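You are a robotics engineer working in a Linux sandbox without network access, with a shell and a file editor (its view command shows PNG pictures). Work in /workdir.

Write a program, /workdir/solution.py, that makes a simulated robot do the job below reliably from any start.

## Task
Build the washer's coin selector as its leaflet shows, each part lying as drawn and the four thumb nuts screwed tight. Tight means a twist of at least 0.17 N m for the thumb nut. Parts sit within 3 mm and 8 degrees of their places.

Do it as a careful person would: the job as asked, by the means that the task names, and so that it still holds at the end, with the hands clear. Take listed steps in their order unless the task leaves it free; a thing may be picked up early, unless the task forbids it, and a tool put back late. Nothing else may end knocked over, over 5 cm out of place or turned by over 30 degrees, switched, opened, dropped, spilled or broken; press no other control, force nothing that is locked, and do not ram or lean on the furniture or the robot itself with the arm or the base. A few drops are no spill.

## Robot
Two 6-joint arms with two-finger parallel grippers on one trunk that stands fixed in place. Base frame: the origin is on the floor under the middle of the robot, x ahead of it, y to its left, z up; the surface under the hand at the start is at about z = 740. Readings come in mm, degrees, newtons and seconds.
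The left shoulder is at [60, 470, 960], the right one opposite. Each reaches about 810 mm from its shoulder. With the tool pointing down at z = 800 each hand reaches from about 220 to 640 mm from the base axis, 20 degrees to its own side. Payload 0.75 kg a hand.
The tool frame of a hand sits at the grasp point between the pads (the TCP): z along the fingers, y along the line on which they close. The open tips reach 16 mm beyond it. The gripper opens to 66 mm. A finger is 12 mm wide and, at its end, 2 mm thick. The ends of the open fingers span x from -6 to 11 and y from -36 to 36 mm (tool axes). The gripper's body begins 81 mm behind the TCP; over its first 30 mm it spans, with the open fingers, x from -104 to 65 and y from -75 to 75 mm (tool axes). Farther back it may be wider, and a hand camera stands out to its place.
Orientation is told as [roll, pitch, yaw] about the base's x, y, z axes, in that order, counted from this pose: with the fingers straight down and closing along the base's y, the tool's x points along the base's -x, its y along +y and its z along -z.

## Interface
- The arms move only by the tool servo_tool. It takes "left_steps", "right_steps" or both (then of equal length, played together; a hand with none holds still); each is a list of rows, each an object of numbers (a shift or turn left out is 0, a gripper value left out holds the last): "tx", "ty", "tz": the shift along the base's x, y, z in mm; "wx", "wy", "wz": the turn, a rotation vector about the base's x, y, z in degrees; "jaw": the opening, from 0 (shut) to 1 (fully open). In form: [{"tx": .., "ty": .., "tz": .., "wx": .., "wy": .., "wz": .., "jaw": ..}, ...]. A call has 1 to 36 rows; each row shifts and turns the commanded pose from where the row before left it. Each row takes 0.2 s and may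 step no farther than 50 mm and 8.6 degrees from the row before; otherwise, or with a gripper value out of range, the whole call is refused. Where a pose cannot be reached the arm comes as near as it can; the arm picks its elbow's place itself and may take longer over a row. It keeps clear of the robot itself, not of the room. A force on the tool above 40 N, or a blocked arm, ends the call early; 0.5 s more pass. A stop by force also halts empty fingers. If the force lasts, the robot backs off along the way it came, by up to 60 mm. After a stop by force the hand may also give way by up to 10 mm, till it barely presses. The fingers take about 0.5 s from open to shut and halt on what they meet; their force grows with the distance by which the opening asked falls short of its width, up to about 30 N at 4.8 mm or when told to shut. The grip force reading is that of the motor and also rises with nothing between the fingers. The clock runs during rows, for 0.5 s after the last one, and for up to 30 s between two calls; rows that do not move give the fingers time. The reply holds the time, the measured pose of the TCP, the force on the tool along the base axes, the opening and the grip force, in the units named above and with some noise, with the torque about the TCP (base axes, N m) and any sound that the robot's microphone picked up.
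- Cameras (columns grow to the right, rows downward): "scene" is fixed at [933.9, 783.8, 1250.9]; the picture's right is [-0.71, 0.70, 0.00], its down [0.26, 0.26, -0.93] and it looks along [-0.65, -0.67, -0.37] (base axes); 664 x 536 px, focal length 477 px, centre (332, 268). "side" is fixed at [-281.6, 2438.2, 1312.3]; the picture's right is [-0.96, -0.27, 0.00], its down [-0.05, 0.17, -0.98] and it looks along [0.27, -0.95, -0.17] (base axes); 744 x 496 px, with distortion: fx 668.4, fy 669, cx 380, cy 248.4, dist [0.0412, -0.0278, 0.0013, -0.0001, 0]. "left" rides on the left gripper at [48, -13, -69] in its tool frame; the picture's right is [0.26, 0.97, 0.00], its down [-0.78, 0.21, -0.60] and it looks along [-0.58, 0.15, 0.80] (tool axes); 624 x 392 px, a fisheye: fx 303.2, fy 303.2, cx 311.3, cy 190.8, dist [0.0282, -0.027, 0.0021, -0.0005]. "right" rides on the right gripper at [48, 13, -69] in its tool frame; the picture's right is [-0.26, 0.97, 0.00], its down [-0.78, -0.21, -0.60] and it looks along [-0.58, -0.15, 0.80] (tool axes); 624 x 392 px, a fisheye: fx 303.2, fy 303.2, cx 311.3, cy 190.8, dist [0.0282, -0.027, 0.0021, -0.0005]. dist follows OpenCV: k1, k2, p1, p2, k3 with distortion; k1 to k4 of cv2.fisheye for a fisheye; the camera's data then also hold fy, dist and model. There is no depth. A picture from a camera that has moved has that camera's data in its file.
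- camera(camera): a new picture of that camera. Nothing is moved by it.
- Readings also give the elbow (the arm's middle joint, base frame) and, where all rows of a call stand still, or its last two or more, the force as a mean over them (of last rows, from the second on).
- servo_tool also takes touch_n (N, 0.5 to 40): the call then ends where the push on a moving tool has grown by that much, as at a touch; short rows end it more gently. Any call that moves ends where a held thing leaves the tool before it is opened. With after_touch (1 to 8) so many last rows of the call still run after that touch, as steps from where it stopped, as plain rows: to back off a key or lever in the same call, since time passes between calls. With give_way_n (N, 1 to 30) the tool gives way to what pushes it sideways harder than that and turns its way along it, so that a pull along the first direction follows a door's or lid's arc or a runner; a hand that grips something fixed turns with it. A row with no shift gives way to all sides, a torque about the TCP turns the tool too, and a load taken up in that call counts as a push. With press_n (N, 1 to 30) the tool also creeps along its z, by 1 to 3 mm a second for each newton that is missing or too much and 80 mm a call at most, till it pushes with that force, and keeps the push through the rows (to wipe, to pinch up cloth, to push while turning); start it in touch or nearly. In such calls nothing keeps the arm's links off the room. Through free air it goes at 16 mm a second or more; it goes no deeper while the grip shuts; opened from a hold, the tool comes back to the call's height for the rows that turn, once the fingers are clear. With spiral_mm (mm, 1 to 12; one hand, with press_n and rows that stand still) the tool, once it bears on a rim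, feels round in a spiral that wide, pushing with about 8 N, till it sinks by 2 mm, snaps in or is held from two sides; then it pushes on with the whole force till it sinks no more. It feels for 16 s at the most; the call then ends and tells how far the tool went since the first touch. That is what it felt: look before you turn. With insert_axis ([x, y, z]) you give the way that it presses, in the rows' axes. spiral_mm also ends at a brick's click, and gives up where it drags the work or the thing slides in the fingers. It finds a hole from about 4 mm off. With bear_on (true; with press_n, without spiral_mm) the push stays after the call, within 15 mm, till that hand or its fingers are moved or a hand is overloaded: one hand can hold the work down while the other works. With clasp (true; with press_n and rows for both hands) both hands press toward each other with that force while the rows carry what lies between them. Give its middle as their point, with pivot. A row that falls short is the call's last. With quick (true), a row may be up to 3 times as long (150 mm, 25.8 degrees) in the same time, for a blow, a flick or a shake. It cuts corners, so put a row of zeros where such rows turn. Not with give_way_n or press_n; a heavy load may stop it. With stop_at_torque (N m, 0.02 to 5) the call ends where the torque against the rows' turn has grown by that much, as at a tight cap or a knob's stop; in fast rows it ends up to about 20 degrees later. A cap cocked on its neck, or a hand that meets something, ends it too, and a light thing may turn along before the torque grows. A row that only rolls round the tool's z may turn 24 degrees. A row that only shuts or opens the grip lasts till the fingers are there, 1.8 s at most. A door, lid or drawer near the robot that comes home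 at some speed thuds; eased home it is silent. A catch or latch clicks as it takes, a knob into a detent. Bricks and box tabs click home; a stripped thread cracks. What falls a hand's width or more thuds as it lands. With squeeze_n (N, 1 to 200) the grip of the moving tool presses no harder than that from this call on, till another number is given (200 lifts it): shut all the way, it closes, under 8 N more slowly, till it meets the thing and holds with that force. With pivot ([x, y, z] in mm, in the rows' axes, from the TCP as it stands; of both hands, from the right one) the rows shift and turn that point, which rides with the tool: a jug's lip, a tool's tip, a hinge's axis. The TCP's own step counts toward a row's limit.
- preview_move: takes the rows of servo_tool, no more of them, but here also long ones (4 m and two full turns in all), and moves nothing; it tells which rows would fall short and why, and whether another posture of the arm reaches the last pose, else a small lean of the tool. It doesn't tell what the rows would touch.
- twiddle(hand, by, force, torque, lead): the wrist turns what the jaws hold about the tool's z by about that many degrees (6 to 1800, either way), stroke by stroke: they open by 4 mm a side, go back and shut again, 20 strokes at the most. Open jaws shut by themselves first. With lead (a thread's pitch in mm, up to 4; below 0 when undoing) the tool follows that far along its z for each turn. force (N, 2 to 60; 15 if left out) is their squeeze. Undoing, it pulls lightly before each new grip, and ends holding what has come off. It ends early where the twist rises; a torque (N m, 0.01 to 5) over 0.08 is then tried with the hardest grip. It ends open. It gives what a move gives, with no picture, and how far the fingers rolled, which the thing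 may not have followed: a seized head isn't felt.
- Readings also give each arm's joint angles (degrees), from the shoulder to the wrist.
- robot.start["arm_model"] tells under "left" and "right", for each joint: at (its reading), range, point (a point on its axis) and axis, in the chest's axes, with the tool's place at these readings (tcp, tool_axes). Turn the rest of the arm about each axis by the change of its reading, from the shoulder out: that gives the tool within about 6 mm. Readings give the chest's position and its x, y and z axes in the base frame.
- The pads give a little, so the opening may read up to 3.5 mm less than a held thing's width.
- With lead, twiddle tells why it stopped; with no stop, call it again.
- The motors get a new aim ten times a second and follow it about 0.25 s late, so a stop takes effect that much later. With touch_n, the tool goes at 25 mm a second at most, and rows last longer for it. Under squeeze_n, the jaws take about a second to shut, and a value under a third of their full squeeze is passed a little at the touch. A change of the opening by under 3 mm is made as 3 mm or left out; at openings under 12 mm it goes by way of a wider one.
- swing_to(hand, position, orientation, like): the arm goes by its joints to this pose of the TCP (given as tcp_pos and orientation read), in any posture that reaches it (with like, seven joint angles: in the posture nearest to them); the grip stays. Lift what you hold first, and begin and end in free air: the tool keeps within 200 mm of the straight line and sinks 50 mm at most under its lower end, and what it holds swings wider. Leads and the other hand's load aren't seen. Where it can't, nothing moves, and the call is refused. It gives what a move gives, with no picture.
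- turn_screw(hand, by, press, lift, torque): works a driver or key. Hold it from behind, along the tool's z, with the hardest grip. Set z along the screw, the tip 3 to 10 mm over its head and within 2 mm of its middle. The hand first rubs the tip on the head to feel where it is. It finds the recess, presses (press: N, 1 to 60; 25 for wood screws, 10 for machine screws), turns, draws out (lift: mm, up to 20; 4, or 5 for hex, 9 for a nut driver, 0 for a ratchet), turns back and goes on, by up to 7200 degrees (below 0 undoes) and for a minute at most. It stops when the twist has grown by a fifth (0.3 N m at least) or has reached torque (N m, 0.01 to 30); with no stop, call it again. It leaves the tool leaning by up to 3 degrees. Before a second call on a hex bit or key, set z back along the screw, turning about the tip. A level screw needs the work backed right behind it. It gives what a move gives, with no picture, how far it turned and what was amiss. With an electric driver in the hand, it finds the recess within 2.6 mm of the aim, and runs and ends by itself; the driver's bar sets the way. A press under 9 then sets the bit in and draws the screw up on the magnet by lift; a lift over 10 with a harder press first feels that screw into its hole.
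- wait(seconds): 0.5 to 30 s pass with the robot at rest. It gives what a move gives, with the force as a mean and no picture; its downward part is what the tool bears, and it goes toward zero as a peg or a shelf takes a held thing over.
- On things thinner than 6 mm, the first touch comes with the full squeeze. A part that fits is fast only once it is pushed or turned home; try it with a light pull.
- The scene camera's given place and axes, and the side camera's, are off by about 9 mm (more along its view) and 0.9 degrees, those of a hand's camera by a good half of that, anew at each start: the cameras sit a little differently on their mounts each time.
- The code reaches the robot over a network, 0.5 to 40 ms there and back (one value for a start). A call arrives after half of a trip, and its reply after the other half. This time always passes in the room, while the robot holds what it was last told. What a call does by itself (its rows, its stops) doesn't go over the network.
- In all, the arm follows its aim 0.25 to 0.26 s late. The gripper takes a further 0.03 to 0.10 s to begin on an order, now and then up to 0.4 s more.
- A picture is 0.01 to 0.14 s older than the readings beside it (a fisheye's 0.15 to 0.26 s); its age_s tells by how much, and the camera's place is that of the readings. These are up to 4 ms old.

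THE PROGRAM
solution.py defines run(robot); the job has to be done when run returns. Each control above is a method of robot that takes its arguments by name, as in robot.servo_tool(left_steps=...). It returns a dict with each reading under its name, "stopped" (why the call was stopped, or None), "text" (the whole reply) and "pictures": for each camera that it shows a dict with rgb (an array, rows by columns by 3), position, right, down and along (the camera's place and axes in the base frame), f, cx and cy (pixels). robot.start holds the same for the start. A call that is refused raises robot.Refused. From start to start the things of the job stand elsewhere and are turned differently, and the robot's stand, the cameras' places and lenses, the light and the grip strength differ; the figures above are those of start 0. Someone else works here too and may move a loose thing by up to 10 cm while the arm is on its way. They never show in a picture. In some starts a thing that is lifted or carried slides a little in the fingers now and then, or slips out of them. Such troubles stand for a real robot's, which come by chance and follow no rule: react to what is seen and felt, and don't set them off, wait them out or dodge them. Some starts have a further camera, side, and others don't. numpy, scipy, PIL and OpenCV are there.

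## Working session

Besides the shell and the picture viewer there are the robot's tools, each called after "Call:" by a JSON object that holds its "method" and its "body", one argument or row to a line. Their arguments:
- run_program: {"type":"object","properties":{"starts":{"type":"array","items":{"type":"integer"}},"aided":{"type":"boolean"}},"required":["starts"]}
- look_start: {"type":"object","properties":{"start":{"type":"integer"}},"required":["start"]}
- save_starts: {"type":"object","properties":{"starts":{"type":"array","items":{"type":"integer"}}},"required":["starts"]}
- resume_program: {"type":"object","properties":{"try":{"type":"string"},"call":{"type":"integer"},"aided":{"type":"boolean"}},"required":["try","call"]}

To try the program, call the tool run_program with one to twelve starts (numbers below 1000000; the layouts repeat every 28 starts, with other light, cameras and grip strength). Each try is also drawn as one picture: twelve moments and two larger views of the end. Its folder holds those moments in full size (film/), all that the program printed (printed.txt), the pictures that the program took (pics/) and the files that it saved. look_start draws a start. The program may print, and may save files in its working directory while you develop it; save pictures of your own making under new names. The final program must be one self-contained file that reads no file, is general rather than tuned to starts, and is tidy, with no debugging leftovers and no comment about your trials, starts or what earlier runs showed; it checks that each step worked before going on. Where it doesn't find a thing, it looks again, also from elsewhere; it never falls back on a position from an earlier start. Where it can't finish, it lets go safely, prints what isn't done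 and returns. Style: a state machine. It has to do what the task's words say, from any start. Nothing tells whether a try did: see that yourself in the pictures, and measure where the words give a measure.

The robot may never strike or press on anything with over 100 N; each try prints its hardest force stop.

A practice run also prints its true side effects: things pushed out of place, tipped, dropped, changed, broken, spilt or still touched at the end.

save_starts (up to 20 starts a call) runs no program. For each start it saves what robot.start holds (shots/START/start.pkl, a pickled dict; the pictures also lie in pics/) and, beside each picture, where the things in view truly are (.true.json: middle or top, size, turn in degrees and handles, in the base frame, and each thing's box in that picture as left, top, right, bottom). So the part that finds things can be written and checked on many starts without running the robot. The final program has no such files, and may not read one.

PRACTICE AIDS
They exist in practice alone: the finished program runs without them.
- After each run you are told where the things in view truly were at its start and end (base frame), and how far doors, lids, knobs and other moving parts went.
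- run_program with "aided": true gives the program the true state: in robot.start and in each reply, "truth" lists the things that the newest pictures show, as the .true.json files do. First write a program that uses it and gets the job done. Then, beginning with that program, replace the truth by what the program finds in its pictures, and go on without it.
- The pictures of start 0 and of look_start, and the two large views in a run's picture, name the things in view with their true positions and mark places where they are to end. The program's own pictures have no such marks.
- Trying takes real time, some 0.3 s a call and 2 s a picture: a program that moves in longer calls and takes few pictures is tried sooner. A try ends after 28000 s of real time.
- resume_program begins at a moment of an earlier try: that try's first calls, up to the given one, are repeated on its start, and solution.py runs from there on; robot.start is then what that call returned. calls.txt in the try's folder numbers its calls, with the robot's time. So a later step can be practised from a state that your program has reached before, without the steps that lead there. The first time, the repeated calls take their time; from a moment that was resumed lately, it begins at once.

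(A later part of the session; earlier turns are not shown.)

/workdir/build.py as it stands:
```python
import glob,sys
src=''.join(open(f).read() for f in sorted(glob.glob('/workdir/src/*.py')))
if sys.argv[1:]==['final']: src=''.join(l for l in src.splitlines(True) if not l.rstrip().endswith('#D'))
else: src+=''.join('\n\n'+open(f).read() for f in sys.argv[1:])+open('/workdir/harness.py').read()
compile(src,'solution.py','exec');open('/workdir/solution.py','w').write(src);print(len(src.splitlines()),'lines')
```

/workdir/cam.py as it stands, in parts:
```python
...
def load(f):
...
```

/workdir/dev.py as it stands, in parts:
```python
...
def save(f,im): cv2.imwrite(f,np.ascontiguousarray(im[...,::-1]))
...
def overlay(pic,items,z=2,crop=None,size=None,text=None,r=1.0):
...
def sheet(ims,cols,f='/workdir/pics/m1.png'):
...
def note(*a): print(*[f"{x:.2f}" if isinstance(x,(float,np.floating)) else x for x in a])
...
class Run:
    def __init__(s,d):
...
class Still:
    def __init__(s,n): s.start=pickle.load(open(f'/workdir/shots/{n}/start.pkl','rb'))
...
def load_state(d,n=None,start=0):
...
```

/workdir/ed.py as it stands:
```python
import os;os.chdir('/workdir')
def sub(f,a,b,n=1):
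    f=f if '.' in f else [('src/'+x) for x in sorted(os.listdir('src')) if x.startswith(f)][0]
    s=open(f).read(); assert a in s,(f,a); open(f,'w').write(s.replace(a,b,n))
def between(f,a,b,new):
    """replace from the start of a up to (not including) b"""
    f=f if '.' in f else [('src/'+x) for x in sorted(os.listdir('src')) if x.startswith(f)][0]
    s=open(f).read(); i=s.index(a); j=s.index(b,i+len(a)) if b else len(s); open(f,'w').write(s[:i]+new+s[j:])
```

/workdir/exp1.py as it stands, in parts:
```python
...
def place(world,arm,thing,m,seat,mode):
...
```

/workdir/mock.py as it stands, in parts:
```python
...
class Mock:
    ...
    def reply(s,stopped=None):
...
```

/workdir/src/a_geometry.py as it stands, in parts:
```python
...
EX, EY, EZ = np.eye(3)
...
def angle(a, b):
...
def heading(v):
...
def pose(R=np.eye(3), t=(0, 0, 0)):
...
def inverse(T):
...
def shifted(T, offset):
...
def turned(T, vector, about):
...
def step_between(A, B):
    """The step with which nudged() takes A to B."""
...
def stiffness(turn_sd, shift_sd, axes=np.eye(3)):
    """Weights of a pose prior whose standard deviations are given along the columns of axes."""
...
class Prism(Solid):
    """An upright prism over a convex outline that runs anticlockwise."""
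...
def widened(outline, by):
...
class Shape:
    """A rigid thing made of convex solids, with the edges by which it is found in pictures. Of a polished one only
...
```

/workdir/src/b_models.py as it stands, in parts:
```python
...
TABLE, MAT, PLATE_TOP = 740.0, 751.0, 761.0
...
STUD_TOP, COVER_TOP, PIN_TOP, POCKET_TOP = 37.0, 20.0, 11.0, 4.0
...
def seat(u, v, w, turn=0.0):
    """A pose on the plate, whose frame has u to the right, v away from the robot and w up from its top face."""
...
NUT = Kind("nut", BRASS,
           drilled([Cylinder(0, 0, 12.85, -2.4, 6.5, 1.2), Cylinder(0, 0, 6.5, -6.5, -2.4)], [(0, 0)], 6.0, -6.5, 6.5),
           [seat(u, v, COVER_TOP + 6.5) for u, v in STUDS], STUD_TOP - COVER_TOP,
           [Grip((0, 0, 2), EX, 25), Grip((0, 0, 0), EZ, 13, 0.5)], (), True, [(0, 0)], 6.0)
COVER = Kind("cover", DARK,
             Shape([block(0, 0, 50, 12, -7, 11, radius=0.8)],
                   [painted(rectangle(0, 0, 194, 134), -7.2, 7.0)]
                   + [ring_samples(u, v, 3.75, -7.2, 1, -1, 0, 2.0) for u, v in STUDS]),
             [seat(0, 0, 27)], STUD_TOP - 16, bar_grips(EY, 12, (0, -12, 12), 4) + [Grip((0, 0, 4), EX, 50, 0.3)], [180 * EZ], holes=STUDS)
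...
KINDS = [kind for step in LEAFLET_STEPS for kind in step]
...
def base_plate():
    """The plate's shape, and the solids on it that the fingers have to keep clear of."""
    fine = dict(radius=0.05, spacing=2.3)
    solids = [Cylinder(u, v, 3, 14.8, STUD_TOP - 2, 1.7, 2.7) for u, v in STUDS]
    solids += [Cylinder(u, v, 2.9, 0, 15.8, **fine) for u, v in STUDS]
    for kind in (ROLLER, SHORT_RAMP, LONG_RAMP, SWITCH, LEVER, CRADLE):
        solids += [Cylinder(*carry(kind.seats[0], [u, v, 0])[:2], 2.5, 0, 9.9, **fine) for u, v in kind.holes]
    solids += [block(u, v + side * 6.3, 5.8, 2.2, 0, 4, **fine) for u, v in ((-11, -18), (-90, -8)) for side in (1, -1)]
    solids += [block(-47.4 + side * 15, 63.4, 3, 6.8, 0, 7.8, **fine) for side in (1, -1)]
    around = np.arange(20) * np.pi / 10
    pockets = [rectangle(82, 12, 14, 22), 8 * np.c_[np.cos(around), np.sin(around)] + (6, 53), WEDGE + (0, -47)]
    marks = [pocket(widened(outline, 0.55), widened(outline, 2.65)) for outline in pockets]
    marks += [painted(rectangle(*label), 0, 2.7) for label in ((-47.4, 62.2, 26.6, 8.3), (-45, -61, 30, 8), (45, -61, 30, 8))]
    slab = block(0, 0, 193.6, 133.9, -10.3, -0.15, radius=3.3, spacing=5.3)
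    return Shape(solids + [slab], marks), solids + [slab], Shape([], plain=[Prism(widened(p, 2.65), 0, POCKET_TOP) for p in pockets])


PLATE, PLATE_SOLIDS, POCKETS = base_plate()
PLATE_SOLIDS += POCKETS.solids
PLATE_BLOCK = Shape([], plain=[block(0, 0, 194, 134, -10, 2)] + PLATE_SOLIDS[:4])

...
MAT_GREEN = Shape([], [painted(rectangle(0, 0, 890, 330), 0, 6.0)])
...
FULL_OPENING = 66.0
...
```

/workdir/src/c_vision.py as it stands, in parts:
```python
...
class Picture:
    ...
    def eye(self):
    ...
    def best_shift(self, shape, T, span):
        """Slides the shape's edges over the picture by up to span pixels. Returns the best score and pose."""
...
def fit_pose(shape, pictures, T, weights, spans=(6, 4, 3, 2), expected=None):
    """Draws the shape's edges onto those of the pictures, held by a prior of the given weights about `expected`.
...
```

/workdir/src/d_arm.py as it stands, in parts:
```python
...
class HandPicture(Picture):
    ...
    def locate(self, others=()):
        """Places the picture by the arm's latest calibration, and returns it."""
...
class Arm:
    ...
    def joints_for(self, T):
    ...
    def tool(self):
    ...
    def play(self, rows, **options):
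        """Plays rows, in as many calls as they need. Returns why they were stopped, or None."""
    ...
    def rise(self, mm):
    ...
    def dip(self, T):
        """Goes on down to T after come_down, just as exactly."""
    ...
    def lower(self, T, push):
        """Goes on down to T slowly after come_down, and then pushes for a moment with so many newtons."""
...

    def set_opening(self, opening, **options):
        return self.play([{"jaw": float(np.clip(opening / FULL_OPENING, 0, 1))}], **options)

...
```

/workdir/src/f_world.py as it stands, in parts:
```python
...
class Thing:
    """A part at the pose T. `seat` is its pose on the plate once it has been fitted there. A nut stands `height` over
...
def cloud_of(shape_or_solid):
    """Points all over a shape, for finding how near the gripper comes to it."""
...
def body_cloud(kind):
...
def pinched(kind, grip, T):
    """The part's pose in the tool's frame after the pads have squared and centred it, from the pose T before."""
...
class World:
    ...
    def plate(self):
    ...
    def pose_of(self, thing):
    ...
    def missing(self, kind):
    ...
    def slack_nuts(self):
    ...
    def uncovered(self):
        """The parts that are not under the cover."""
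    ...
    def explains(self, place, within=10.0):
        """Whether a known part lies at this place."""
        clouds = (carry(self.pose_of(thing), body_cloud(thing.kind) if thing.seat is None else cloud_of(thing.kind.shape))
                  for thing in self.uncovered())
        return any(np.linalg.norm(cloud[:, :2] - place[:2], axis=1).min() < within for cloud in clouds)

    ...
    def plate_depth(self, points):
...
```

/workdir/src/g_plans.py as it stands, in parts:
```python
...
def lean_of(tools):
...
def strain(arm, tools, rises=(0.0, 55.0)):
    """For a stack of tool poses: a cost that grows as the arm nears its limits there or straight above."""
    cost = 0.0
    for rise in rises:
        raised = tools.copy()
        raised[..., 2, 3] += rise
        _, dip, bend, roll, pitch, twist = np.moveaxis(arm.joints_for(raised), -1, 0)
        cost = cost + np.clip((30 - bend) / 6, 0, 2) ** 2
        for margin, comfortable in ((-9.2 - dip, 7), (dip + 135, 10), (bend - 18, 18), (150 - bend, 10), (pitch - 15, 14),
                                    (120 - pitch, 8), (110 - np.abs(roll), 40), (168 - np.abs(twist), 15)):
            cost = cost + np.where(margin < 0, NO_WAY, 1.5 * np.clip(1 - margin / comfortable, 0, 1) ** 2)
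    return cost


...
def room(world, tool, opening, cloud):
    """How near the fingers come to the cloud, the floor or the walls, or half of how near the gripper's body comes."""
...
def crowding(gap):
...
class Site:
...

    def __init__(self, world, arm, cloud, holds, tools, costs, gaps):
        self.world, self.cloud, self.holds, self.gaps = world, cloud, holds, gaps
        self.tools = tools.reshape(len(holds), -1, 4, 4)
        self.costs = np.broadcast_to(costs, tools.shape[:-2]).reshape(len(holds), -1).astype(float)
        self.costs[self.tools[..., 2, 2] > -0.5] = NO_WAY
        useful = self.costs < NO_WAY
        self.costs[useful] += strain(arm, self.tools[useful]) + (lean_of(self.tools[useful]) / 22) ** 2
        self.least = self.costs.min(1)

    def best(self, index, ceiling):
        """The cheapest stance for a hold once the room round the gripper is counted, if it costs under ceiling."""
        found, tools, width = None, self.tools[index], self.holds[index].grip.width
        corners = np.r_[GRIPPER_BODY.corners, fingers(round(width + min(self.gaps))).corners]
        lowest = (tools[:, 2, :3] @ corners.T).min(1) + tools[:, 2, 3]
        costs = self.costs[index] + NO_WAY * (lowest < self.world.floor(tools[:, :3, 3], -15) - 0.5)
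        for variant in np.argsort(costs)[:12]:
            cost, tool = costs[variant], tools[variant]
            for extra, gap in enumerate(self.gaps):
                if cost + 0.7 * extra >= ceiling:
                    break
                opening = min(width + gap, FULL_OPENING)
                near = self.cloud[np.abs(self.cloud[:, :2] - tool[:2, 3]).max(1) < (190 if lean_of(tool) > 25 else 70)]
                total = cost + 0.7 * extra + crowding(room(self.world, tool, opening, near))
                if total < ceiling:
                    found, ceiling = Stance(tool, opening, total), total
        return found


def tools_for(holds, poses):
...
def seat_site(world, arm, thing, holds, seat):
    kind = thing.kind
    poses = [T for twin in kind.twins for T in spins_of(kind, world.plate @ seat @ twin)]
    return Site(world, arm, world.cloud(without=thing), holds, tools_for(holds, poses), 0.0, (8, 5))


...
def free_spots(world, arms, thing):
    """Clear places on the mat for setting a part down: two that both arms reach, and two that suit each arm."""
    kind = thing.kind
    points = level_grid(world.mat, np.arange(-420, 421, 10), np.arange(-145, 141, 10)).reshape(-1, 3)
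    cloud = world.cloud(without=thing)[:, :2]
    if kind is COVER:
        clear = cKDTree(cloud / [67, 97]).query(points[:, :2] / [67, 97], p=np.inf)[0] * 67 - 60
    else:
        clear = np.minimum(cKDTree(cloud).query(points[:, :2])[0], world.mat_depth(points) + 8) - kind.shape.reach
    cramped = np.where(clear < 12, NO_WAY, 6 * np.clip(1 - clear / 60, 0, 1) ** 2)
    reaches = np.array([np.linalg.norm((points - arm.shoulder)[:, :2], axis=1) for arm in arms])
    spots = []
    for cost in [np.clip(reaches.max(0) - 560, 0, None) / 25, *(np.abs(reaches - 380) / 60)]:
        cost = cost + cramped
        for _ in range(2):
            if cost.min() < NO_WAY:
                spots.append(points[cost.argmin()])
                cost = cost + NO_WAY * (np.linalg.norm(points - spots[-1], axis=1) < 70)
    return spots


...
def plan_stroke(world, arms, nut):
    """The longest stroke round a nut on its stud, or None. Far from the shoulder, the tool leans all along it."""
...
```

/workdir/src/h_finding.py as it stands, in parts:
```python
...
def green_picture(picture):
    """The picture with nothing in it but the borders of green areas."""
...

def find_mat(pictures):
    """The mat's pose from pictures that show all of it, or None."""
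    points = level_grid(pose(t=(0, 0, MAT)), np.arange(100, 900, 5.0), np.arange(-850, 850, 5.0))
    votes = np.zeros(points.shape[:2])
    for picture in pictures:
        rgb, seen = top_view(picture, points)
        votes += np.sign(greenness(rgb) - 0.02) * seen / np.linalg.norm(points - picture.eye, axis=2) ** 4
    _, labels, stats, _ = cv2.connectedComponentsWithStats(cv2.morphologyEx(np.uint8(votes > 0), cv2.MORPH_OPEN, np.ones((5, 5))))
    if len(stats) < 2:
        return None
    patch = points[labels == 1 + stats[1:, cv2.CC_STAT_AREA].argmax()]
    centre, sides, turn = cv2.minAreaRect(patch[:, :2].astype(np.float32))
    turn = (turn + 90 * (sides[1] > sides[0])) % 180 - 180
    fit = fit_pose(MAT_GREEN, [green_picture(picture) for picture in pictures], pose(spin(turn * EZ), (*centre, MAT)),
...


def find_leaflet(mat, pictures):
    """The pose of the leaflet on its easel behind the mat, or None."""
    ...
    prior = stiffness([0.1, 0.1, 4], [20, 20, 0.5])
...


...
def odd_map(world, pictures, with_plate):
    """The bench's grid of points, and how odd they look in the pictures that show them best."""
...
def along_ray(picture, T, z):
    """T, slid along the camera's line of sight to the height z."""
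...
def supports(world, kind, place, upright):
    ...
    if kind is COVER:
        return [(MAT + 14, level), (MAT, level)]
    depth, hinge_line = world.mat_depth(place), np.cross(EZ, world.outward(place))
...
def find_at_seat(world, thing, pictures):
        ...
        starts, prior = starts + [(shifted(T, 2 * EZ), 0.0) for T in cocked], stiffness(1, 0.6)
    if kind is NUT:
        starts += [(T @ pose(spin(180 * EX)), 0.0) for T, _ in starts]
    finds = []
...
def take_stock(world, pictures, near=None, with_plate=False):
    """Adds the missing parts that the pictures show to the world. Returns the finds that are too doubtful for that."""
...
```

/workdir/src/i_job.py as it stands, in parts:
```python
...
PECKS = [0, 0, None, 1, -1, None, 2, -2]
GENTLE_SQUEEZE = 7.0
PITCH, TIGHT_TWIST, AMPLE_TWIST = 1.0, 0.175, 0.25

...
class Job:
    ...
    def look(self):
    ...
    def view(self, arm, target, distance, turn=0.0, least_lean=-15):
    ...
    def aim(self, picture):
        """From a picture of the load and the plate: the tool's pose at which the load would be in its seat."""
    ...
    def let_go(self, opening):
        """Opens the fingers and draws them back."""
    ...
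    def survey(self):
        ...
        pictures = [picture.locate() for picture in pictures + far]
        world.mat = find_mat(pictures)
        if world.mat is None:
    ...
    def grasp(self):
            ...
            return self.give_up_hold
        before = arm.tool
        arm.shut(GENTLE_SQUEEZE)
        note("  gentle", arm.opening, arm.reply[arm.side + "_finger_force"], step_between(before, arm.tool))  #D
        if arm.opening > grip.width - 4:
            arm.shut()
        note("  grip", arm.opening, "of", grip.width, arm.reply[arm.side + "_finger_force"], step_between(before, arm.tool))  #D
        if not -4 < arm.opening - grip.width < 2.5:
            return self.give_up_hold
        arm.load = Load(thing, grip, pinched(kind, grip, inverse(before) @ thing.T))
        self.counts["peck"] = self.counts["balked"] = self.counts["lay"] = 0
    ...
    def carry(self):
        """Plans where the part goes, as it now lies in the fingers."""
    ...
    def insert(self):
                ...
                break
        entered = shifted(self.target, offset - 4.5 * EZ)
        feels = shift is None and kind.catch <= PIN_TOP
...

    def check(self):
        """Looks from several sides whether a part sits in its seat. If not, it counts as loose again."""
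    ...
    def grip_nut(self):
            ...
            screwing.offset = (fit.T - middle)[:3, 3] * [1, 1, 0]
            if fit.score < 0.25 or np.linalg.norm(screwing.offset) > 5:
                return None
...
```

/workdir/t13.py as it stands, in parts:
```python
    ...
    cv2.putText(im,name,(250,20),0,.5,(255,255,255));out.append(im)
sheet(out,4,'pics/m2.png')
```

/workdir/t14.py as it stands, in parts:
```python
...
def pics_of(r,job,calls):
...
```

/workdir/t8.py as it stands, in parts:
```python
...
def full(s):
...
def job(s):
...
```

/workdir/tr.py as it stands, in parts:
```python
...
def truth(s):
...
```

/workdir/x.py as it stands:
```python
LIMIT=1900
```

```bash
cd /workdir && cat > e1.py <<'EOF'
from ed import *
# 1 mat
between('h','def find_mat(pictures):','def find_leaflet','''def find_mat(plate, pictures):
    """The mat's pose, from pictures that show all of it. It is looked for round the plate."""
    views, prior = [green_picture(picture) for picture in pictures], stiffness([0.02, 0.02, 2], [15, 15, 0.1])
    guesses = (plate @ pose(t=(0, v, MAT - PLATE_TOP)) for v in (-70, -35, 0))
    best = max((fit_pose(MAT_GREEN, views, guess, prior, (24, 16, 10, 6, 4)) for guess in guesses), key=lambda fit: fit.score)
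    note("mat", best.score, (inverse(plate) @ best.T)[:3, 3], heading((inverse(plate) @ best.T)[:, 0]))  #D
    return best.T if best.score > 0.2 else None


''')
sub('i','world.mat = find_mat(pictures)','world.mat = find_mat(world.plate, pictures)')
# 2 plain shut
between('i','        arm.shut(GENTLE_SQUEEZE)','        note("  grip"','        arm.shut()\n')
sub('i','        before = arm.tool\n','        before = arm.tool  #D\n')
sub('i','pinched(kind, grip, inverse(before) @ thing.T)','pinched(kind, grip, inverse(arm.tool) @ thing.T)')
sub('i','GENTLE_SQUEEZE = 7.0\n','')
between('d','    def set_opening(self',None,'''    def set_opening(self, opening):
        self.play([{"jaw": float(np.clip(opening / FULL_OPENING, 0, 1))}])

    def shut(self):
        """Shuts the fingers until they press."""
        for _ in range(3):
            self.set_opening(0)
            if self.reply[self.side + "_finger_force"] > 12:
                break
''')
# 3 rims
sub('g','''    def __init__(self, world, arm, cloud, holds, tools, costs, gaps):
        self.world, self.cloud, self.holds, self.gaps = world, cloud, holds, gaps''','''    def __init__(self, world, arm, cloud, holds, tools, costs, gaps, is_seat=False):
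        self.world, self.cloud, self.holds, self.gaps, self.is_seat = world, cloud, holds, gaps, is_seat''')
sub('g','''                total = cost + 0.7 * extra + crowding(room(self.world, tool, opening, near))
''','''                free = room(self.world, tool, opening, near)
                if self.is_seat:
                    free = min(free, room(self.world, shifted(tool, 1.5 * EZ), width, near))
                total = cost + 0.7 * extra + crowding(free)
''')
sub('g','tools_for(holds, poses), 0.0, (8, 5))','tools_for(holds, poses), 0.0, (8, 5), True)')
sub('b','''    return Shape(solids + [slab], marks), solids + [slab], Shape([], plain=[Prism(widened(p, 2.65), 0, POCKET_TOP) for p in pockets])
''','''    rims = [Prism(widened(outline, by), 0, POCKET_TOP) for by in (2.65, 1.0) for outline in pockets]
    return Shape(solids + [slab], marks), solids + [slab] + rims, Shape([], plain=rims[:len(pockets)])
''')
sub('b','PLATE_SOLIDS += POCKETS.solids\n','')
sub('b','''"""The plate's shape, and the solids on it that the fingers have to keep clear of."""''','''"""The plate's shape, the solids on it that the fingers have to keep clear of, and its pockets."""''')
# 4 elbow
sub('g','np.clip((30 - bend) / 6, 0, 2) ** 2','np.clip((32 - bend) / 4.5, 0, 3) ** 2')
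# 5 insertion
between('i','        entered = shifted(self.target, offset - 4.5 * EZ)','    def check(self):','''        dip = min(6.5, kind.catch + 0.5)
        entered = shifted(self.target, offset - dip * EZ)
        feels = shift is None and kind.catch <= PIN_TOP
        for attempt in (lambda: arm.dip(entered), arm.feel_for_hole if feels else lambda: arm.lower(entered, 2.0)):
            attempt()
            is_in, way_home = self.has_entered(dip - 2.3)
            if is_in:
                self.target = pose(entered[:3, :3], arm.tool[:3, 3] + way_home)
                return self.put_home
            if self.has_pivoted(held):
                return self.carry
        arm.rise(8 + max(0.0, kind.catch + way_home[2] - 2))
        return self.insert

    def has_pivoted(self, held):
        return np.linalg.norm(step_between(held, self.arm.load.T)[:3]) > 6

    def has_entered(self, least_depth):
        """Looks whether the load has gone so far down on what takes it. Returns that, and its way to the seat."""
        arm = self.arm
        target = self.aim(self.look())
        part, home = arm.tool @ arm.load.T, target @ arm.load.T
        way = (home - part)[:3, 3]
        depth, tilt = self.thing.kind.catch + way[2], angle(part[:3, 2], home[:3, 2])
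        is_in = depth > least_depth and np.linalg.norm(way[:2]) < np.clip(1.9 + 0.6 * depth, 3.2, 6) and tilt < 12
        note("  peck" if self.counts["peck"] == 1 and is_in else "! peck", self.counts["peck"], is_in, -way, "depth", depth, "of", least_depth, "tilt", tilt)  #D
        return is_in, way

    def put_home(self):
        """Slides the part down into its seat and lets go, unless it has come off what takes it."""
        arm, kind = self.arm, self.thing.kind
        arm.lower(shifted(self.target, kind.short_of_seat * EZ), 3.0)
        note("  home", step_between(self.target, arm.tool))  #D
        if not self.has_entered(min(kind.catch - 2.5, 4.5))[0]:
            return self.carry
        self.thing.seat, self.is_inspected = self.seat, False
        self.doubts.append(self.thing)
        self.let_go(self.stance.opening)
        return self.check

''')
# 6 cover on the studs
sub('h','''        return [(MAT + 14, level), (MAT, level)]''','''        return [(floor, level) for floor in ((PLATE_TOP + 16, PLATE_TOP + STUD_TOP - 2) if world.plate_depth(place) > 0 else (MAT + 14, MAT))]''')
sub('h','''    if kind is NUT:
        starts += [(T @ pose''','''    if kind is COVER:
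        hanging = shifted(seat, (kind.catch - 2) * EZ)
        starts += [(along_ray(view, view.best_shift(kind.shape, hanging, 40)[1], hanging[2, 3]), 0.0) for view in views]
    if kind is NUT:
        starts += [(T @ pose''')
sub('f','''        """Whether a known part lies at this place."""
        clouds = (carry(self.pose_of(thing), body_cloud(thing.kind) if thing.seat is None else cloud_of(thing.kind.shape))
                  for thing in self.uncovered())''','''        """Whether a known part lies at this place. A missing cover may lie on top of the fitted ones."""
        clouds = (carry(self.pose_of(thing), body_cloud(thing.kind) if thing.seat is None else cloud_of(thing.kind.shape))
                  for thing in self.uncovered() if thing.seat is None or not self.missing(COVER))''')
# 7
sub('i','np.linalg.norm(screwing.offset) > 5','np.linalg.norm(screwing.offset) > 8')
EOF
python3 e1.py && python3 build.py x.py && cat t8.py && cat t48.py && cat t14.py && cat dev.py
```

```text
2514 lines
from tr import *
from multiprocessing import Pool
LEAF={0:(-138,215,-6.8),1:(38,239,6.8),2:(-25,242,-3),4:(-5,248,-6),9:(-48,258,-6),14:(-96,220,-5),18:(-7,237,-7),22:(-46,255,-1)}
def allrests(k): return [t[:3,:3]@r for r in rests_of(k) for t in k.twins]
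def full(s):
    w,arms=mkworld(s);c=[t for t in w.things if t.kind is COVER][0].T[:3,3];w.calibration.plate=pose(spin(-90*EZ),[c[0]-55,c[1]-275,761]);w.mat=w.plate@pose(t=(0,-35,-10))
    u,v,a=LEAF.get(s,(-40,262,0));w.leaflet=w.mat@pose(spin(a*EZ)@spin(60*EX),(u,v,-7))
    for th in w.things:
        if th.tilt>60:
            out=w.outward(th.T[:3,3]);c=[]
            for up in allrests(th.kind):
                if abs(up[2])>.3 or abs(resting_height(th.kind,aligning(up,EZ),TABLE)-th.T[2,3])>1.6: continue
                for y in range(0,360,2):
                    R=spin(EZ*y)@aligning(up,EZ)
                    c.append(((0 if th.kind.is_round else abs(wrap(heading(R[:,0])-heading(th.T[:,0]))))+(1 if th.kind.is_round else .05)*angle(R[:,2],out),R))
            th.T=pose(min(c,key=lambda c:c[0])[1],th.T[:3,3])
        elif th.tilt>3: th.T=pose(spin(np.cross(EZ,w.outward(th.T[:3,3]))*th.tilt)@th.T[:3,:3],th.T[:3,3])
    return w,arms
def job(s):
    w,arms=full(s);out=[];t0=time.time()
    for th in w.things:
        if KINDS.index(th.kind)>2 and gets_hemmed_in(w,arms,th):
            m=plan_relay(w,arms,th);out.append(f"ASIDE {th.kind.name} {th.T[:2,3]} {m and round(m.cost)}")
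            if m: P=m.place.tool@inverse(m.hold.tool);th.T=settled(th.kind,P,MAT)
    for k in KINDS:
        things=w.loose(k);things.sort(key=lambda t:-t.T[1,3]);seats=sorted(k.seats,key=lambda T:T[0,3])
        for th,seat in zip(things,seats):
            line=[]
            for n in range(4):
                m=plan_move(w,arms,th,seat,5.*(1+n))
                if not m: line.append('NONE');break
                line.append(f"{m.arm.side[0]}{m.cost:.0f}({lean_of(m.pick.tool):.0f},{lean_of(m.place.tool):.0f},w{m.hold.grip.width})")
                if m.to_seat: break
                P=m.place.tool@inverse(m.hold.tool);ups=[EZ,-EZ,unit(P[2,:3]*[1,1,0])] if k.is_round else allrests(k)
                up=max(ups,key=lambda u:u@P[2,:3]);R=aligning(P[:3,:3]@up,EZ)@P[:3,:3];th.T=pose(R,[*P[:2,3],resting_height(k,R,MAT)])
                line[-1]+=f">{P[:2,3].round().astype(int)}s{angle(up,P[2,:3]):.0f}T{angle(R[:,2],EZ):.0f}"
            if len(line)>2 or not m or m.cost>12 or float(line[0][1:line[0].index("(")])>14: out.append(k.name+' '+' '.join(line))
            th.seat=seat
    return f'{s} ({time.time()-t0:.0f}s): '+' | '.join(out)
if __name__=='__main__':
    with Pool(2) as P: print('\n'.join(P.map(job,[int(a) for a in sys.argv[1:]] or range(28))))
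from dev import *
for d in sorted(glob.glob('runs/028_*')+glob.glob('runs/030_*')+glob.glob('runs/032_*')):
    try:
        S=pickle.load(open(d+'/states.pkl','rb'));n=sorted(S)[1];st=load_state(d[5:],n);job=[x for x in (st if isinstance(st,(tuple,list)) else [st]) if isinstance(x,Job)][0];w=job.world
        print(d[5:],step_between(pose(t=(0,-35,-10)),inverse(w.plate)@w.mat))
    except Exception as e: print(d,repr(e)[:60])
"""finder test on the surveys of whole runs: t14.py run_dirs"""
from tr import *
import dev
from multiprocessing import Pool
def pics_of(r,job,calls):
    out=[]
    for n in calls:
        e=r.calls[n]
        if e[0]=='camera':
            arm=job.arms[e[2]['camera']=='right'];out.append(HandPicture(arm,r.data(n),backward(arm.shoulder,camera_pose(e[3]['pic'])@inverse(arm.given_mount)),66.,[(MAT_SLAB,job.world.mat,0.)]))
    return out
def survey_of(d):
    r=Run('runs/'+d);S=pickle.load(open(f'runs/{d}/states.pkl','rb'));n=sorted(S)[1];job,_=load_state(d,n);p=pics_of(r,job,range(1,n+1));job.world.things=[]
    return job.world,p[:16]+p[21:25]+p[30:34]
def one(d):
    dev.note=lambda *a:0
    if d.startswith('017'):
        from sv import Survey
        s=Survey(int(d[9:]));w,pics=s.world,s.pics;w.mat=find_mat(pics);w.leaflet=find_leaflet(w.mat,[pics[i] for i in(-8,-7,-4,-3)])
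        for p in pics: p.blockers.append((MAT_SLAB,w.mat,0))
    else: w,pics=survey_of(d)
    t0=time.time();odd=take_stock(w,pics);line=[];T=truth(int(d.split('start')[1]))
    for th in w.things:
        ts=[t for t in T if NAMES[t['name']] is th.kind];t=min(ts,key=lambda t:np.linalg.norm(th.T[:3,3]-t['centre']));e=th.T[:3,3]-t['centre'];tilt=angle(th.T[:3,2],EZ)
        if th.kind is NUT and np.linalg.norm(e)>30 and th.score>.6: continue
        bad=np.linalg.norm(e[:2])>14 or abs(min(tilt,180-tilt)-t['tilt'])>8
        if bad or th.score<.6: line.append(f"{'!!' if bad else ''}{th.kind.name} {th.score:.2f} d{e.round()} T{tilt:.0f}/{t['tilt']:.0f}")
    return f'{d}: {len(w.things)} odd {len(odd)} {time.time()-t0:.0f}s MISSING {[k.name for k in KINDS if w.missing(k)]} '+' | '.join(line)
if __name__=='__main__':
    with Pool(2) as P: print('\n'.join(P.map(one,[os.path.basename(d) for a in sys.argv[1:] for d in sorted(glob.glob('runs/'+a+'*'))],1)))
"""exec the sources into this namespace + drawing helpers"""
import glob as _g, pickle, json, time, sys, glob
from scipy.optimize import least_squares
for _f in sorted(_g.glob('/workdir/src/*.py')): exec(compile(open(_f).read(),_f,'exec'))
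np.set_printoptions(precision=2,suppress=True,linewidth=200)
def save(f,im): cv2.imwrite(f,np.ascontiguousarray(im[...,::-1]))
def loadpic(f):
    p=json.load(open(f.replace('.png','.json'))); p['rgb']=cv2.imread(f)[...,::-1].copy(); return p
def camT(p): return pose(Rotation.from_matrix(np.array([p['right'],p['down'],p['along']]).T).as_matrix(),p['position'])
def overlay(pic,items,z=2,crop=None,size=None,text=None,r=1.0):
    if crop is not None:
        (u,v),half=crop;z=size/(2*half);o=np.array([u-half,v-half])
        im=cv2.warpAffine(pic.rgb,np.array([[z,0,-o[0]*z],[0,z,-o[1]*z]]),(size,size),flags=cv2.INTER_CUBIC)
    else:
        o=np.array([-.5+.5/z]*2);im=cv2.resize(pic.rgb,None,fx=z,fy=z,interpolation=cv2.INTER_CUBIC)
    for shape,T in items:
        _,px,_,sil=pic.trace(shape,T)
        for p,s in zip(px,sil): cv2.circle(im,tuple(int(a) for a in (p-o)*z*16),int(16*r),(255,0,255) if s else (0,255,255),-1,cv2.LINE_AA,4)
    im=np.ascontiguousarray(im[::-1,::-1])
    if text:
        for i,l in enumerate(text.split('\n')): cv2.putText(im,l,(3,13+14*i),0,.45,(0,0,0),3);cv2.putText(im,l,(3,13+14*i),0,.45,(255,255,255),1)
    return im
def sheet(ims,cols,f='/workdir/pics/m1.png'):
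    ims=list(ims);ims+=[ims[0]*0]*(-len(ims)%cols);save(f,np.vstack([np.hstack(ims[i:i+cols]) for i in range(0,len(ims),cols)]))
def note(*a): print(*[f"{x:.2f}" if isinstance(x,(float,np.floating)) else x for x in a])
def keep(*a,**k): pass
class Run:
    def __init__(s,d):
        s.log=pickle.load(open(d+'/log.pkl','rb'));s.calls={e[1]:e for e in s.log if e[0]!='keep'};s.keeps=[e for e in s.log if e[0]=='keep']
    def data(s,n):
        p=dict(s.calls[n][3]['pic']);p['rgb']=cv2.imdecode(p['rgb'],1);return p
    def picture(s,k):
        p=Picture(s.data(k[3]),k[4],[(fingers(round(k[6])),k[5],1.)]);p.tool=k[5];p.opening=k[6];p.data=s.data(k[3]);return p
    def items(s,k): return [(PLATE if n=='plate' else [q for q in KINDS if q.name==n][0].shape,T) for n,T in k[7]]
class Still:
    def __init__(s,n): s.start=pickle.load(open(f'/workdir/shots/{n}/start.pkl','rb'))
def checkpoint(*a): pass
def load_state(d,n=None,start=0):
    import io
    S=pickle.load(open(f'/workdir/runs/{d}/states.pkl','rb'));n=max(k for k in S if n is None or k<=n)
    back=dict([((k.name,"kind"),k) for k in KINDS]+[((k.name,"seat",i),T) for k in KINDS for i,T in enumerate(k.seats)])
    class U(pickle.Unpickler):
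        def persistent_load(self,p): return None if p[0]=="robot" else globals()[p[1]] if p[0]=="class" else p[1] if p[0]=="reply" else back[p]
    return U(io.BytesIO(S[n])).load()
```

```bash
cd /workdir && cat > t49.py <<'EOF'
from t14 import *
def one2(d):
    try:
        r=Run('runs/'+d);S=pickle.load(open(f'runs/{d}/states.pkl','rb'));n=sorted(S)[1];job,_=load_state(d,n);p=pics_of(r,job,range(1,n+1)) if job.world.mat is not None else None
        if p is None:
            job.world.mat=job.world.plate@pose(t=(0,-35,-10));p=pics_of(r,job,range(1,n+1))
        p=p[:16]+p[21:25]+p[30:34]
        for q in p: q.locate()
        print(d,end=' ');find_mat(job.world.plate,p)
    except Exception as e: print(d,repr(e))
if __name__=='__main__':
    for d in [os.path.basename(d) for a in sys.argv[1:] for d in sorted(glob.glob('runs/'+a+'*'))]: one2(d)
EOF
python3 t49.py 028_ 030_ 032_
```

```text
028_start10 mat 0.68 [  0.05 -36.21  -9.98] -0.04
028_start16 mat 0.72 [  0.34 -36.    -9.95] -0.05
028_start19 mat 0.68 [ -1.12 -34.51 -10.  ] -0.13
028_start27 mat 0.63 [ -0.35 -36.43 -10.  ] 0.23
028_start5 mat 0.66 [ -0.41 -36.73 -10.02] 0.05
028_start6 mat 0.59 [ -0.74 -35.3  -10.02] -0.36
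030_start1 mat 0.55 [  0.26 -34.97  -9.96] -0.34
030_start12 mat 0.84 [  0.02 -35.63  -9.98] 0.06
030_start14 mat 0.75 [  0.49 -34.88  -9.92] -0.00
030_start17 mat 0.55 [ -0.15 -33.87  -9.95] -0.16
030_start2 mat 0.68 [  0.6  -34.74  -9.97] 0.17
030_start21 mat 0.68 [ -0.04 -34.53 -10.01] -0.15
030_start24 mat 0.66 [  0.13 -34.81  -9.94] -0.08
030_start4 mat 0.52 [  1.46 -33.9   -9.97] -0.12
032_start0 mat 0.71 [ -0.1  -34.56 -10.02] 0.02
032_start11 mat 0.73 [  0.02 -36.09  -9.93] 0.01
032_start15 mat 0.62 [ -1.07 -34.91  -9.98] -0.24
032_start22 mat 0.63 [  0.79 -35.07  -9.97] 0.14
032_start3 mat 0.63 [ -0.28 -36.11 -10.01] -0.25
032_start7 mat 0.54 [  0.68 -35.71 -10.  ] 0.29
032_start8 mat 0.59 [  0.43 -33.54  -9.96] -0.06
032_start9 mat 0.74 [ -0.21 -34.88 -10.  ] 0.06
```

```bash
cd /workdir && time python3 t8.py
```

```text
0 (8s): 
1 (17s): cradle r28(20,10,w36)>[ 355 -230]s12T90 r23(30,48,w36)>[ 355 -230]s12T0 r2(10,10,w36)
2 (17s): wedge r38(32,52,w14)>[335   9]s38T0 l2(0,0,w24)
3 (12s): 
4 (17s): long ramp l17(32,30,w12)
5 (24s): 
6 (22s): ASIDE nut [642.  67.] 9
7 (20s): wedge l24(35,52,w14)>[395 290]s38T180 l2(0,0,w24)
8 (20s): long ramp l26(37,35,w12)
9 (22s): roller r15(25,41,w18)>[ 335 -100]s24T180 l2(20,20,w18)
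10 (13s): long ramp r13(28,25,w12) | spacer l15(40,28,w14)>[325 -10]s12T0 r0(5,5,w14)
11 (19s): cradle l25(40,52,w14)>[345 171]s38T0 l1(0,0,w25)
12 (17s): long ramp l22(30,32,w12)>[345 120]s12T0 l1(10,10,w12) | wedge l30(42,42,w22.9)>[365  10]s24T0 l2(0,0,w24)
13 (6s): 
14 (16s): lever r29(25,41,w58)>[355  60]s24T180 l3(10,10,w8) | spacer l15(45,33,w14)>[355 270]s12T180 l2(20,20,w14)
15 (17s): ASIDE nut [587.  19.] 6
16 (17s): 
17 (18s): magnet l19(45,45,w16) | switch r23(26,14,w30)>[ 345 -220]s12T90 r21(30,36,w30)>[ 445 -340]s24T0 r1(10,10,w16) | lever r30(0,0,w8)>[ 435 -120]s0T0 l11(35,35,w8)
18 (12s): long ramp r30(30,18,w12)>[ 395 -120]s12T0 l20(40,40,w12) | wedge l13(40,40,w22.9)
19 (6s): 
20 (9s): 
21 (10s): long ramp r36(35,35,w12)>[335 -90]s12T0 r2(20,20,w12)
22 (17s): wedge r13(40,40,w22.9) | lever r30(25,41,w58)>[ 435 -410]s24T180 r2(5,5,w8)
23 (13s): wedge r22(32,18,w24)>[305   0]s12T0 l2(0,0,w24)
24 (14s): ASIDE nut [580.  18.] 6
25 (10s): 
26 (15s): 
27 (5s): 
real	3m47.358s
user	6m37.658s
sys	0m7.271s
```

```bash
cd /workdir && cat > t50.py <<'EOF'
from t8 import *
def job2(s):
    w,arms=full(s);w.things=[Thing(k,None,seat=T) for k in KINDS for T in k.seats];out=[]
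    for n in w.slack_nuts():
        st=plan_stroke(w,arms,n)
        if st:
            T=w.plate@st.tool;mid=carry(w.pose_of(n),NUT.grips[0].middle);b=[st.arm.joints_for(turned(T,-EZ*a,mid))[2] for a in range(0,st.span+1,8)]
        out.append(st and f"{st.arm.side[0]} {st.span} lean {lean_of(st.tool):.0f} bend {min(b):.0f}")
    return f'{s} {w.plate[:2,3].round()} {out}'
if __name__=='__main__':
    with Pool(2) as P: print('\n'.join(P.map(job2,[0,1,2,3,4,6,18,19,22,23])))
EOF
python3 t50.py; cat > t51.py <<'EOF'
from t14 import *
d='032_start7'
r=Run('runs/'+d);S=pickle.load(open(f'runs/{d}/states.pkl','rb'));print(sorted(S));n=sorted(S)[1];job,_=load_state(d,n);w=job.world
w.mat=w.plate@pose(t=(0,-35,-10));p=pics_of(r,job,range(1,n+1));p=p[:16]+p[21:25]+p[30:34]
w.mat=find_mat(w.plate,p);w.leaflet=find_leaflet(w.mat,[q for q in p[-8:] if abs(q.eye[1])<300]);w.things=[]
leads=take_stock(w,p);print([k.name for k in KINDS if w.missing(k)])
for t in truth(7): print(t['name'],np.round(t['centre']),t['tilt'])
pts,odd=odd_map(w,p,False);save('pics/m1.png',np.uint8(np.repeat(odd.T[::-1,:,None],3,2)*255))
sheet([overlay(q,[],z=1) for q in p[:8:2]+p[8:16:4]],3,'pics/m2.png')
EOF
python3 t51.py
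```

```text
0 [485. -50.] ['l 112 lean 35 bend 27', 'r 176 lean 12 bend 29', 'l 288 lean 0 bend 34', 'r 288 lean 0 bend 66']
1 [485. -50.] ['l 112 lean 35 bend 27', 'r 176 lean 12 bend 29', 'l 288 lean 0 bend 34', 'r 288 lean 0 bend 66']
2 [485.  50.] ['l 176 lean 12 bend 29', 'r 112 lean 35 bend 27', 'l 288 lean 0 bend 66', 'r 288 lean 0 bend 34']
3 [485. -50.] ['l 112 lean 35 bend 27', 'r 176 lean 12 bend 29', 'l 288 lean 0 bend 34', 'r 288 lean 0 bend 66']
4 [485. 100.] ['l 288 lean 0 bend 44', 'l 96 lean 35 bend 30', 'l 288 lean 0 bend 77', 'l 176 lean 12 bend 28']
6 [535.   0.] ['l 80 lean 30 bend 34', 'r 80 lean 30 bend 34', 'l 288 lean 0 bend 35', 'r 288 lean 0 bend 35']
18 [535.  50.] ['l 128 lean 30 bend 27', 'r 64 lean 35 bend 28', 'l 288 lean 0 bend 52', 'r 144 lean 24 bend 28']
19 [ 485. -100.] ['r 96 lean 35 bend 30', 'r 288 lean 0 bend 44', 'r 176 lean 12 bend 28', 'r 288 lean 0 bend 77']
22 [ 485. -150.] ['r 128 lean 30 bend 28', 'r 288 lean 0 bend 55', 'r 288 lean 0 bend 48', 'r 288 lean 0 bend 85']
23 [435.   0.] ['l 288 lean 0 bend 32', 'r 288 lean 0 bend 32', 'l 288 lean 0 bend 66', 'r 288 lean 0 bend 66']
[0, 71, 139, 207]
mat 0.54 [  0.68 -35.71 -10.  ] 0.29
leaflet 0.73 [ 34.44 252.31  -6.53] 6.50
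  found spacer 0.86 [585.32 164.05 759.15] tilt 0.59
  found spacer 0.81 [520.44 -89.23 758.77] tilt 0.16
  found nut 0.78 [678.71 297.87 746.19] tilt 0.06
  found cover 0.73 [544.91 317.8  774.8 ] tilt 0.25
  found long ramp 0.76 [ 340.54 -107.69  757.37] tilt 0.24
  found nut 0.75 [417.1  479.04 758.04] tilt 0.18
  found nut 0.78 [426.58 316.82 757.76] tilt 0.03
  found short ramp 0.81 [ 421.54 -276.93  758.35] tilt 0.58
  found anvil 0.76 [ 538.85 -331.38  758.49] tilt 0.25
  found roller 0.82 [ 382.31 -299.29  758.74] tilt 0.49
  finds nut 0.79 [679. 298.]; nut 0.71 [298.  85.]; switch 0.67 [592. -46.]; cradle 0.67 [323. 171.]; wedge 0.66 [635. 140.]; magnet 0.66 [ 418. -209.]; spacer 0.65 [402. 384.]; lever 0.64 [ 317. -269.];
  found nut 0.71 [297.83  84.92 756.87] tilt 0.11
  found switch 0.67 [592.11 -45.58 757.22] tilt 0.14
  found cradle 0.67 [323.16 170.61 758.21] tilt 0.43
  found wedge 0.66 [635.   139.97 745.88] tilt 89.99
  found magnet 0.66 [ 417.62 -209.48  757.41] tilt 0.57
  found spacer 0.65 [401.63 383.65 758.42] tilt 0.61
  found lever 0.64 [ 316.94 -268.93  757.77] tilt 0.05
['spacer']
long coin ramp [ 340. -104.  758.] 0
short coin ramp [ 424. -272.  758.] 0
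parting wedge [636. 141. 746.] 90
brake magnet [ 420. -205.  758.] 0
gauge roller [ 385. -295.  758.] 0
bounce anvil [ 543. -325.  758.] 0
coin cradle [320. 174. 758.] 0
return lever [ 319. -265.  758.] 0
counting switch [591. -38. 758.] 0
selector cover [540. 325. 776.] 0
cover spacer [520. -83. 759.] 0
cover spacer [582. 171. 759.] 0
cover spacer [304. 322. 759.] 0
cover spacer [396. 388. 759.] 0
thumb nut [675. 306. 746.] 0
thumb nut [297.  89. 757.] 0
```

```bash
cd /workdir && time python3 mock.py 0.05 5 14 2>&1 | tail -20; rm -rf src_bak5; cp -r src src_bak5; python3 build.py x.py; df -h /workdir | tail -1; du -sh runs; free -m
```

```text
The coin selector is built.
5 807 41 Counter({'choose': 38, 'carry': 32, 'approach': 28, 'grasp': 27, 'insert': 22, 'check': 20, 'put_home': 18, 'slid?': 8, 'nip_up': 8, 'nip': 8, 'set_down': 7, 'peck': 6, 'start_nut': 4, 'stroke': 4, 'turn_nut': 4, 'slipped': 2, 'give_up_hold': 2, 'give': 2, 'inspect': 2, 'search': 1, 'find_plate': 1, 'finish': 1})
The coin selector is built.
14 803 40 Counter({'choose': 36, 'carry': 31, 'approach': 26, 'grasp': 26, 'insert': 23, 'put_home': 19, 'check': 19, 'slid?': 8, 'nip_up': 8, 'nip': 8, 'peck': 6, 'set_down': 6, 'slipped': 4, 'start_nut': 4, 'stroke': 4, 'turn_nut': 4, 'search': 2, 'inspect': 2, 'give_up_hold': 1, 'give': 1, 'finish': 1})
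2514 lines
/dev/vda        252G  7.2G   74G   9% /
5.3G	runs
               total        used        free      shared  buff/cache   available
Mem:            3984         387        3221          13         631        3596
Swap:              0           0           0
real	1m22.156s
user	1m22.450s
sys	0m0.915s
```

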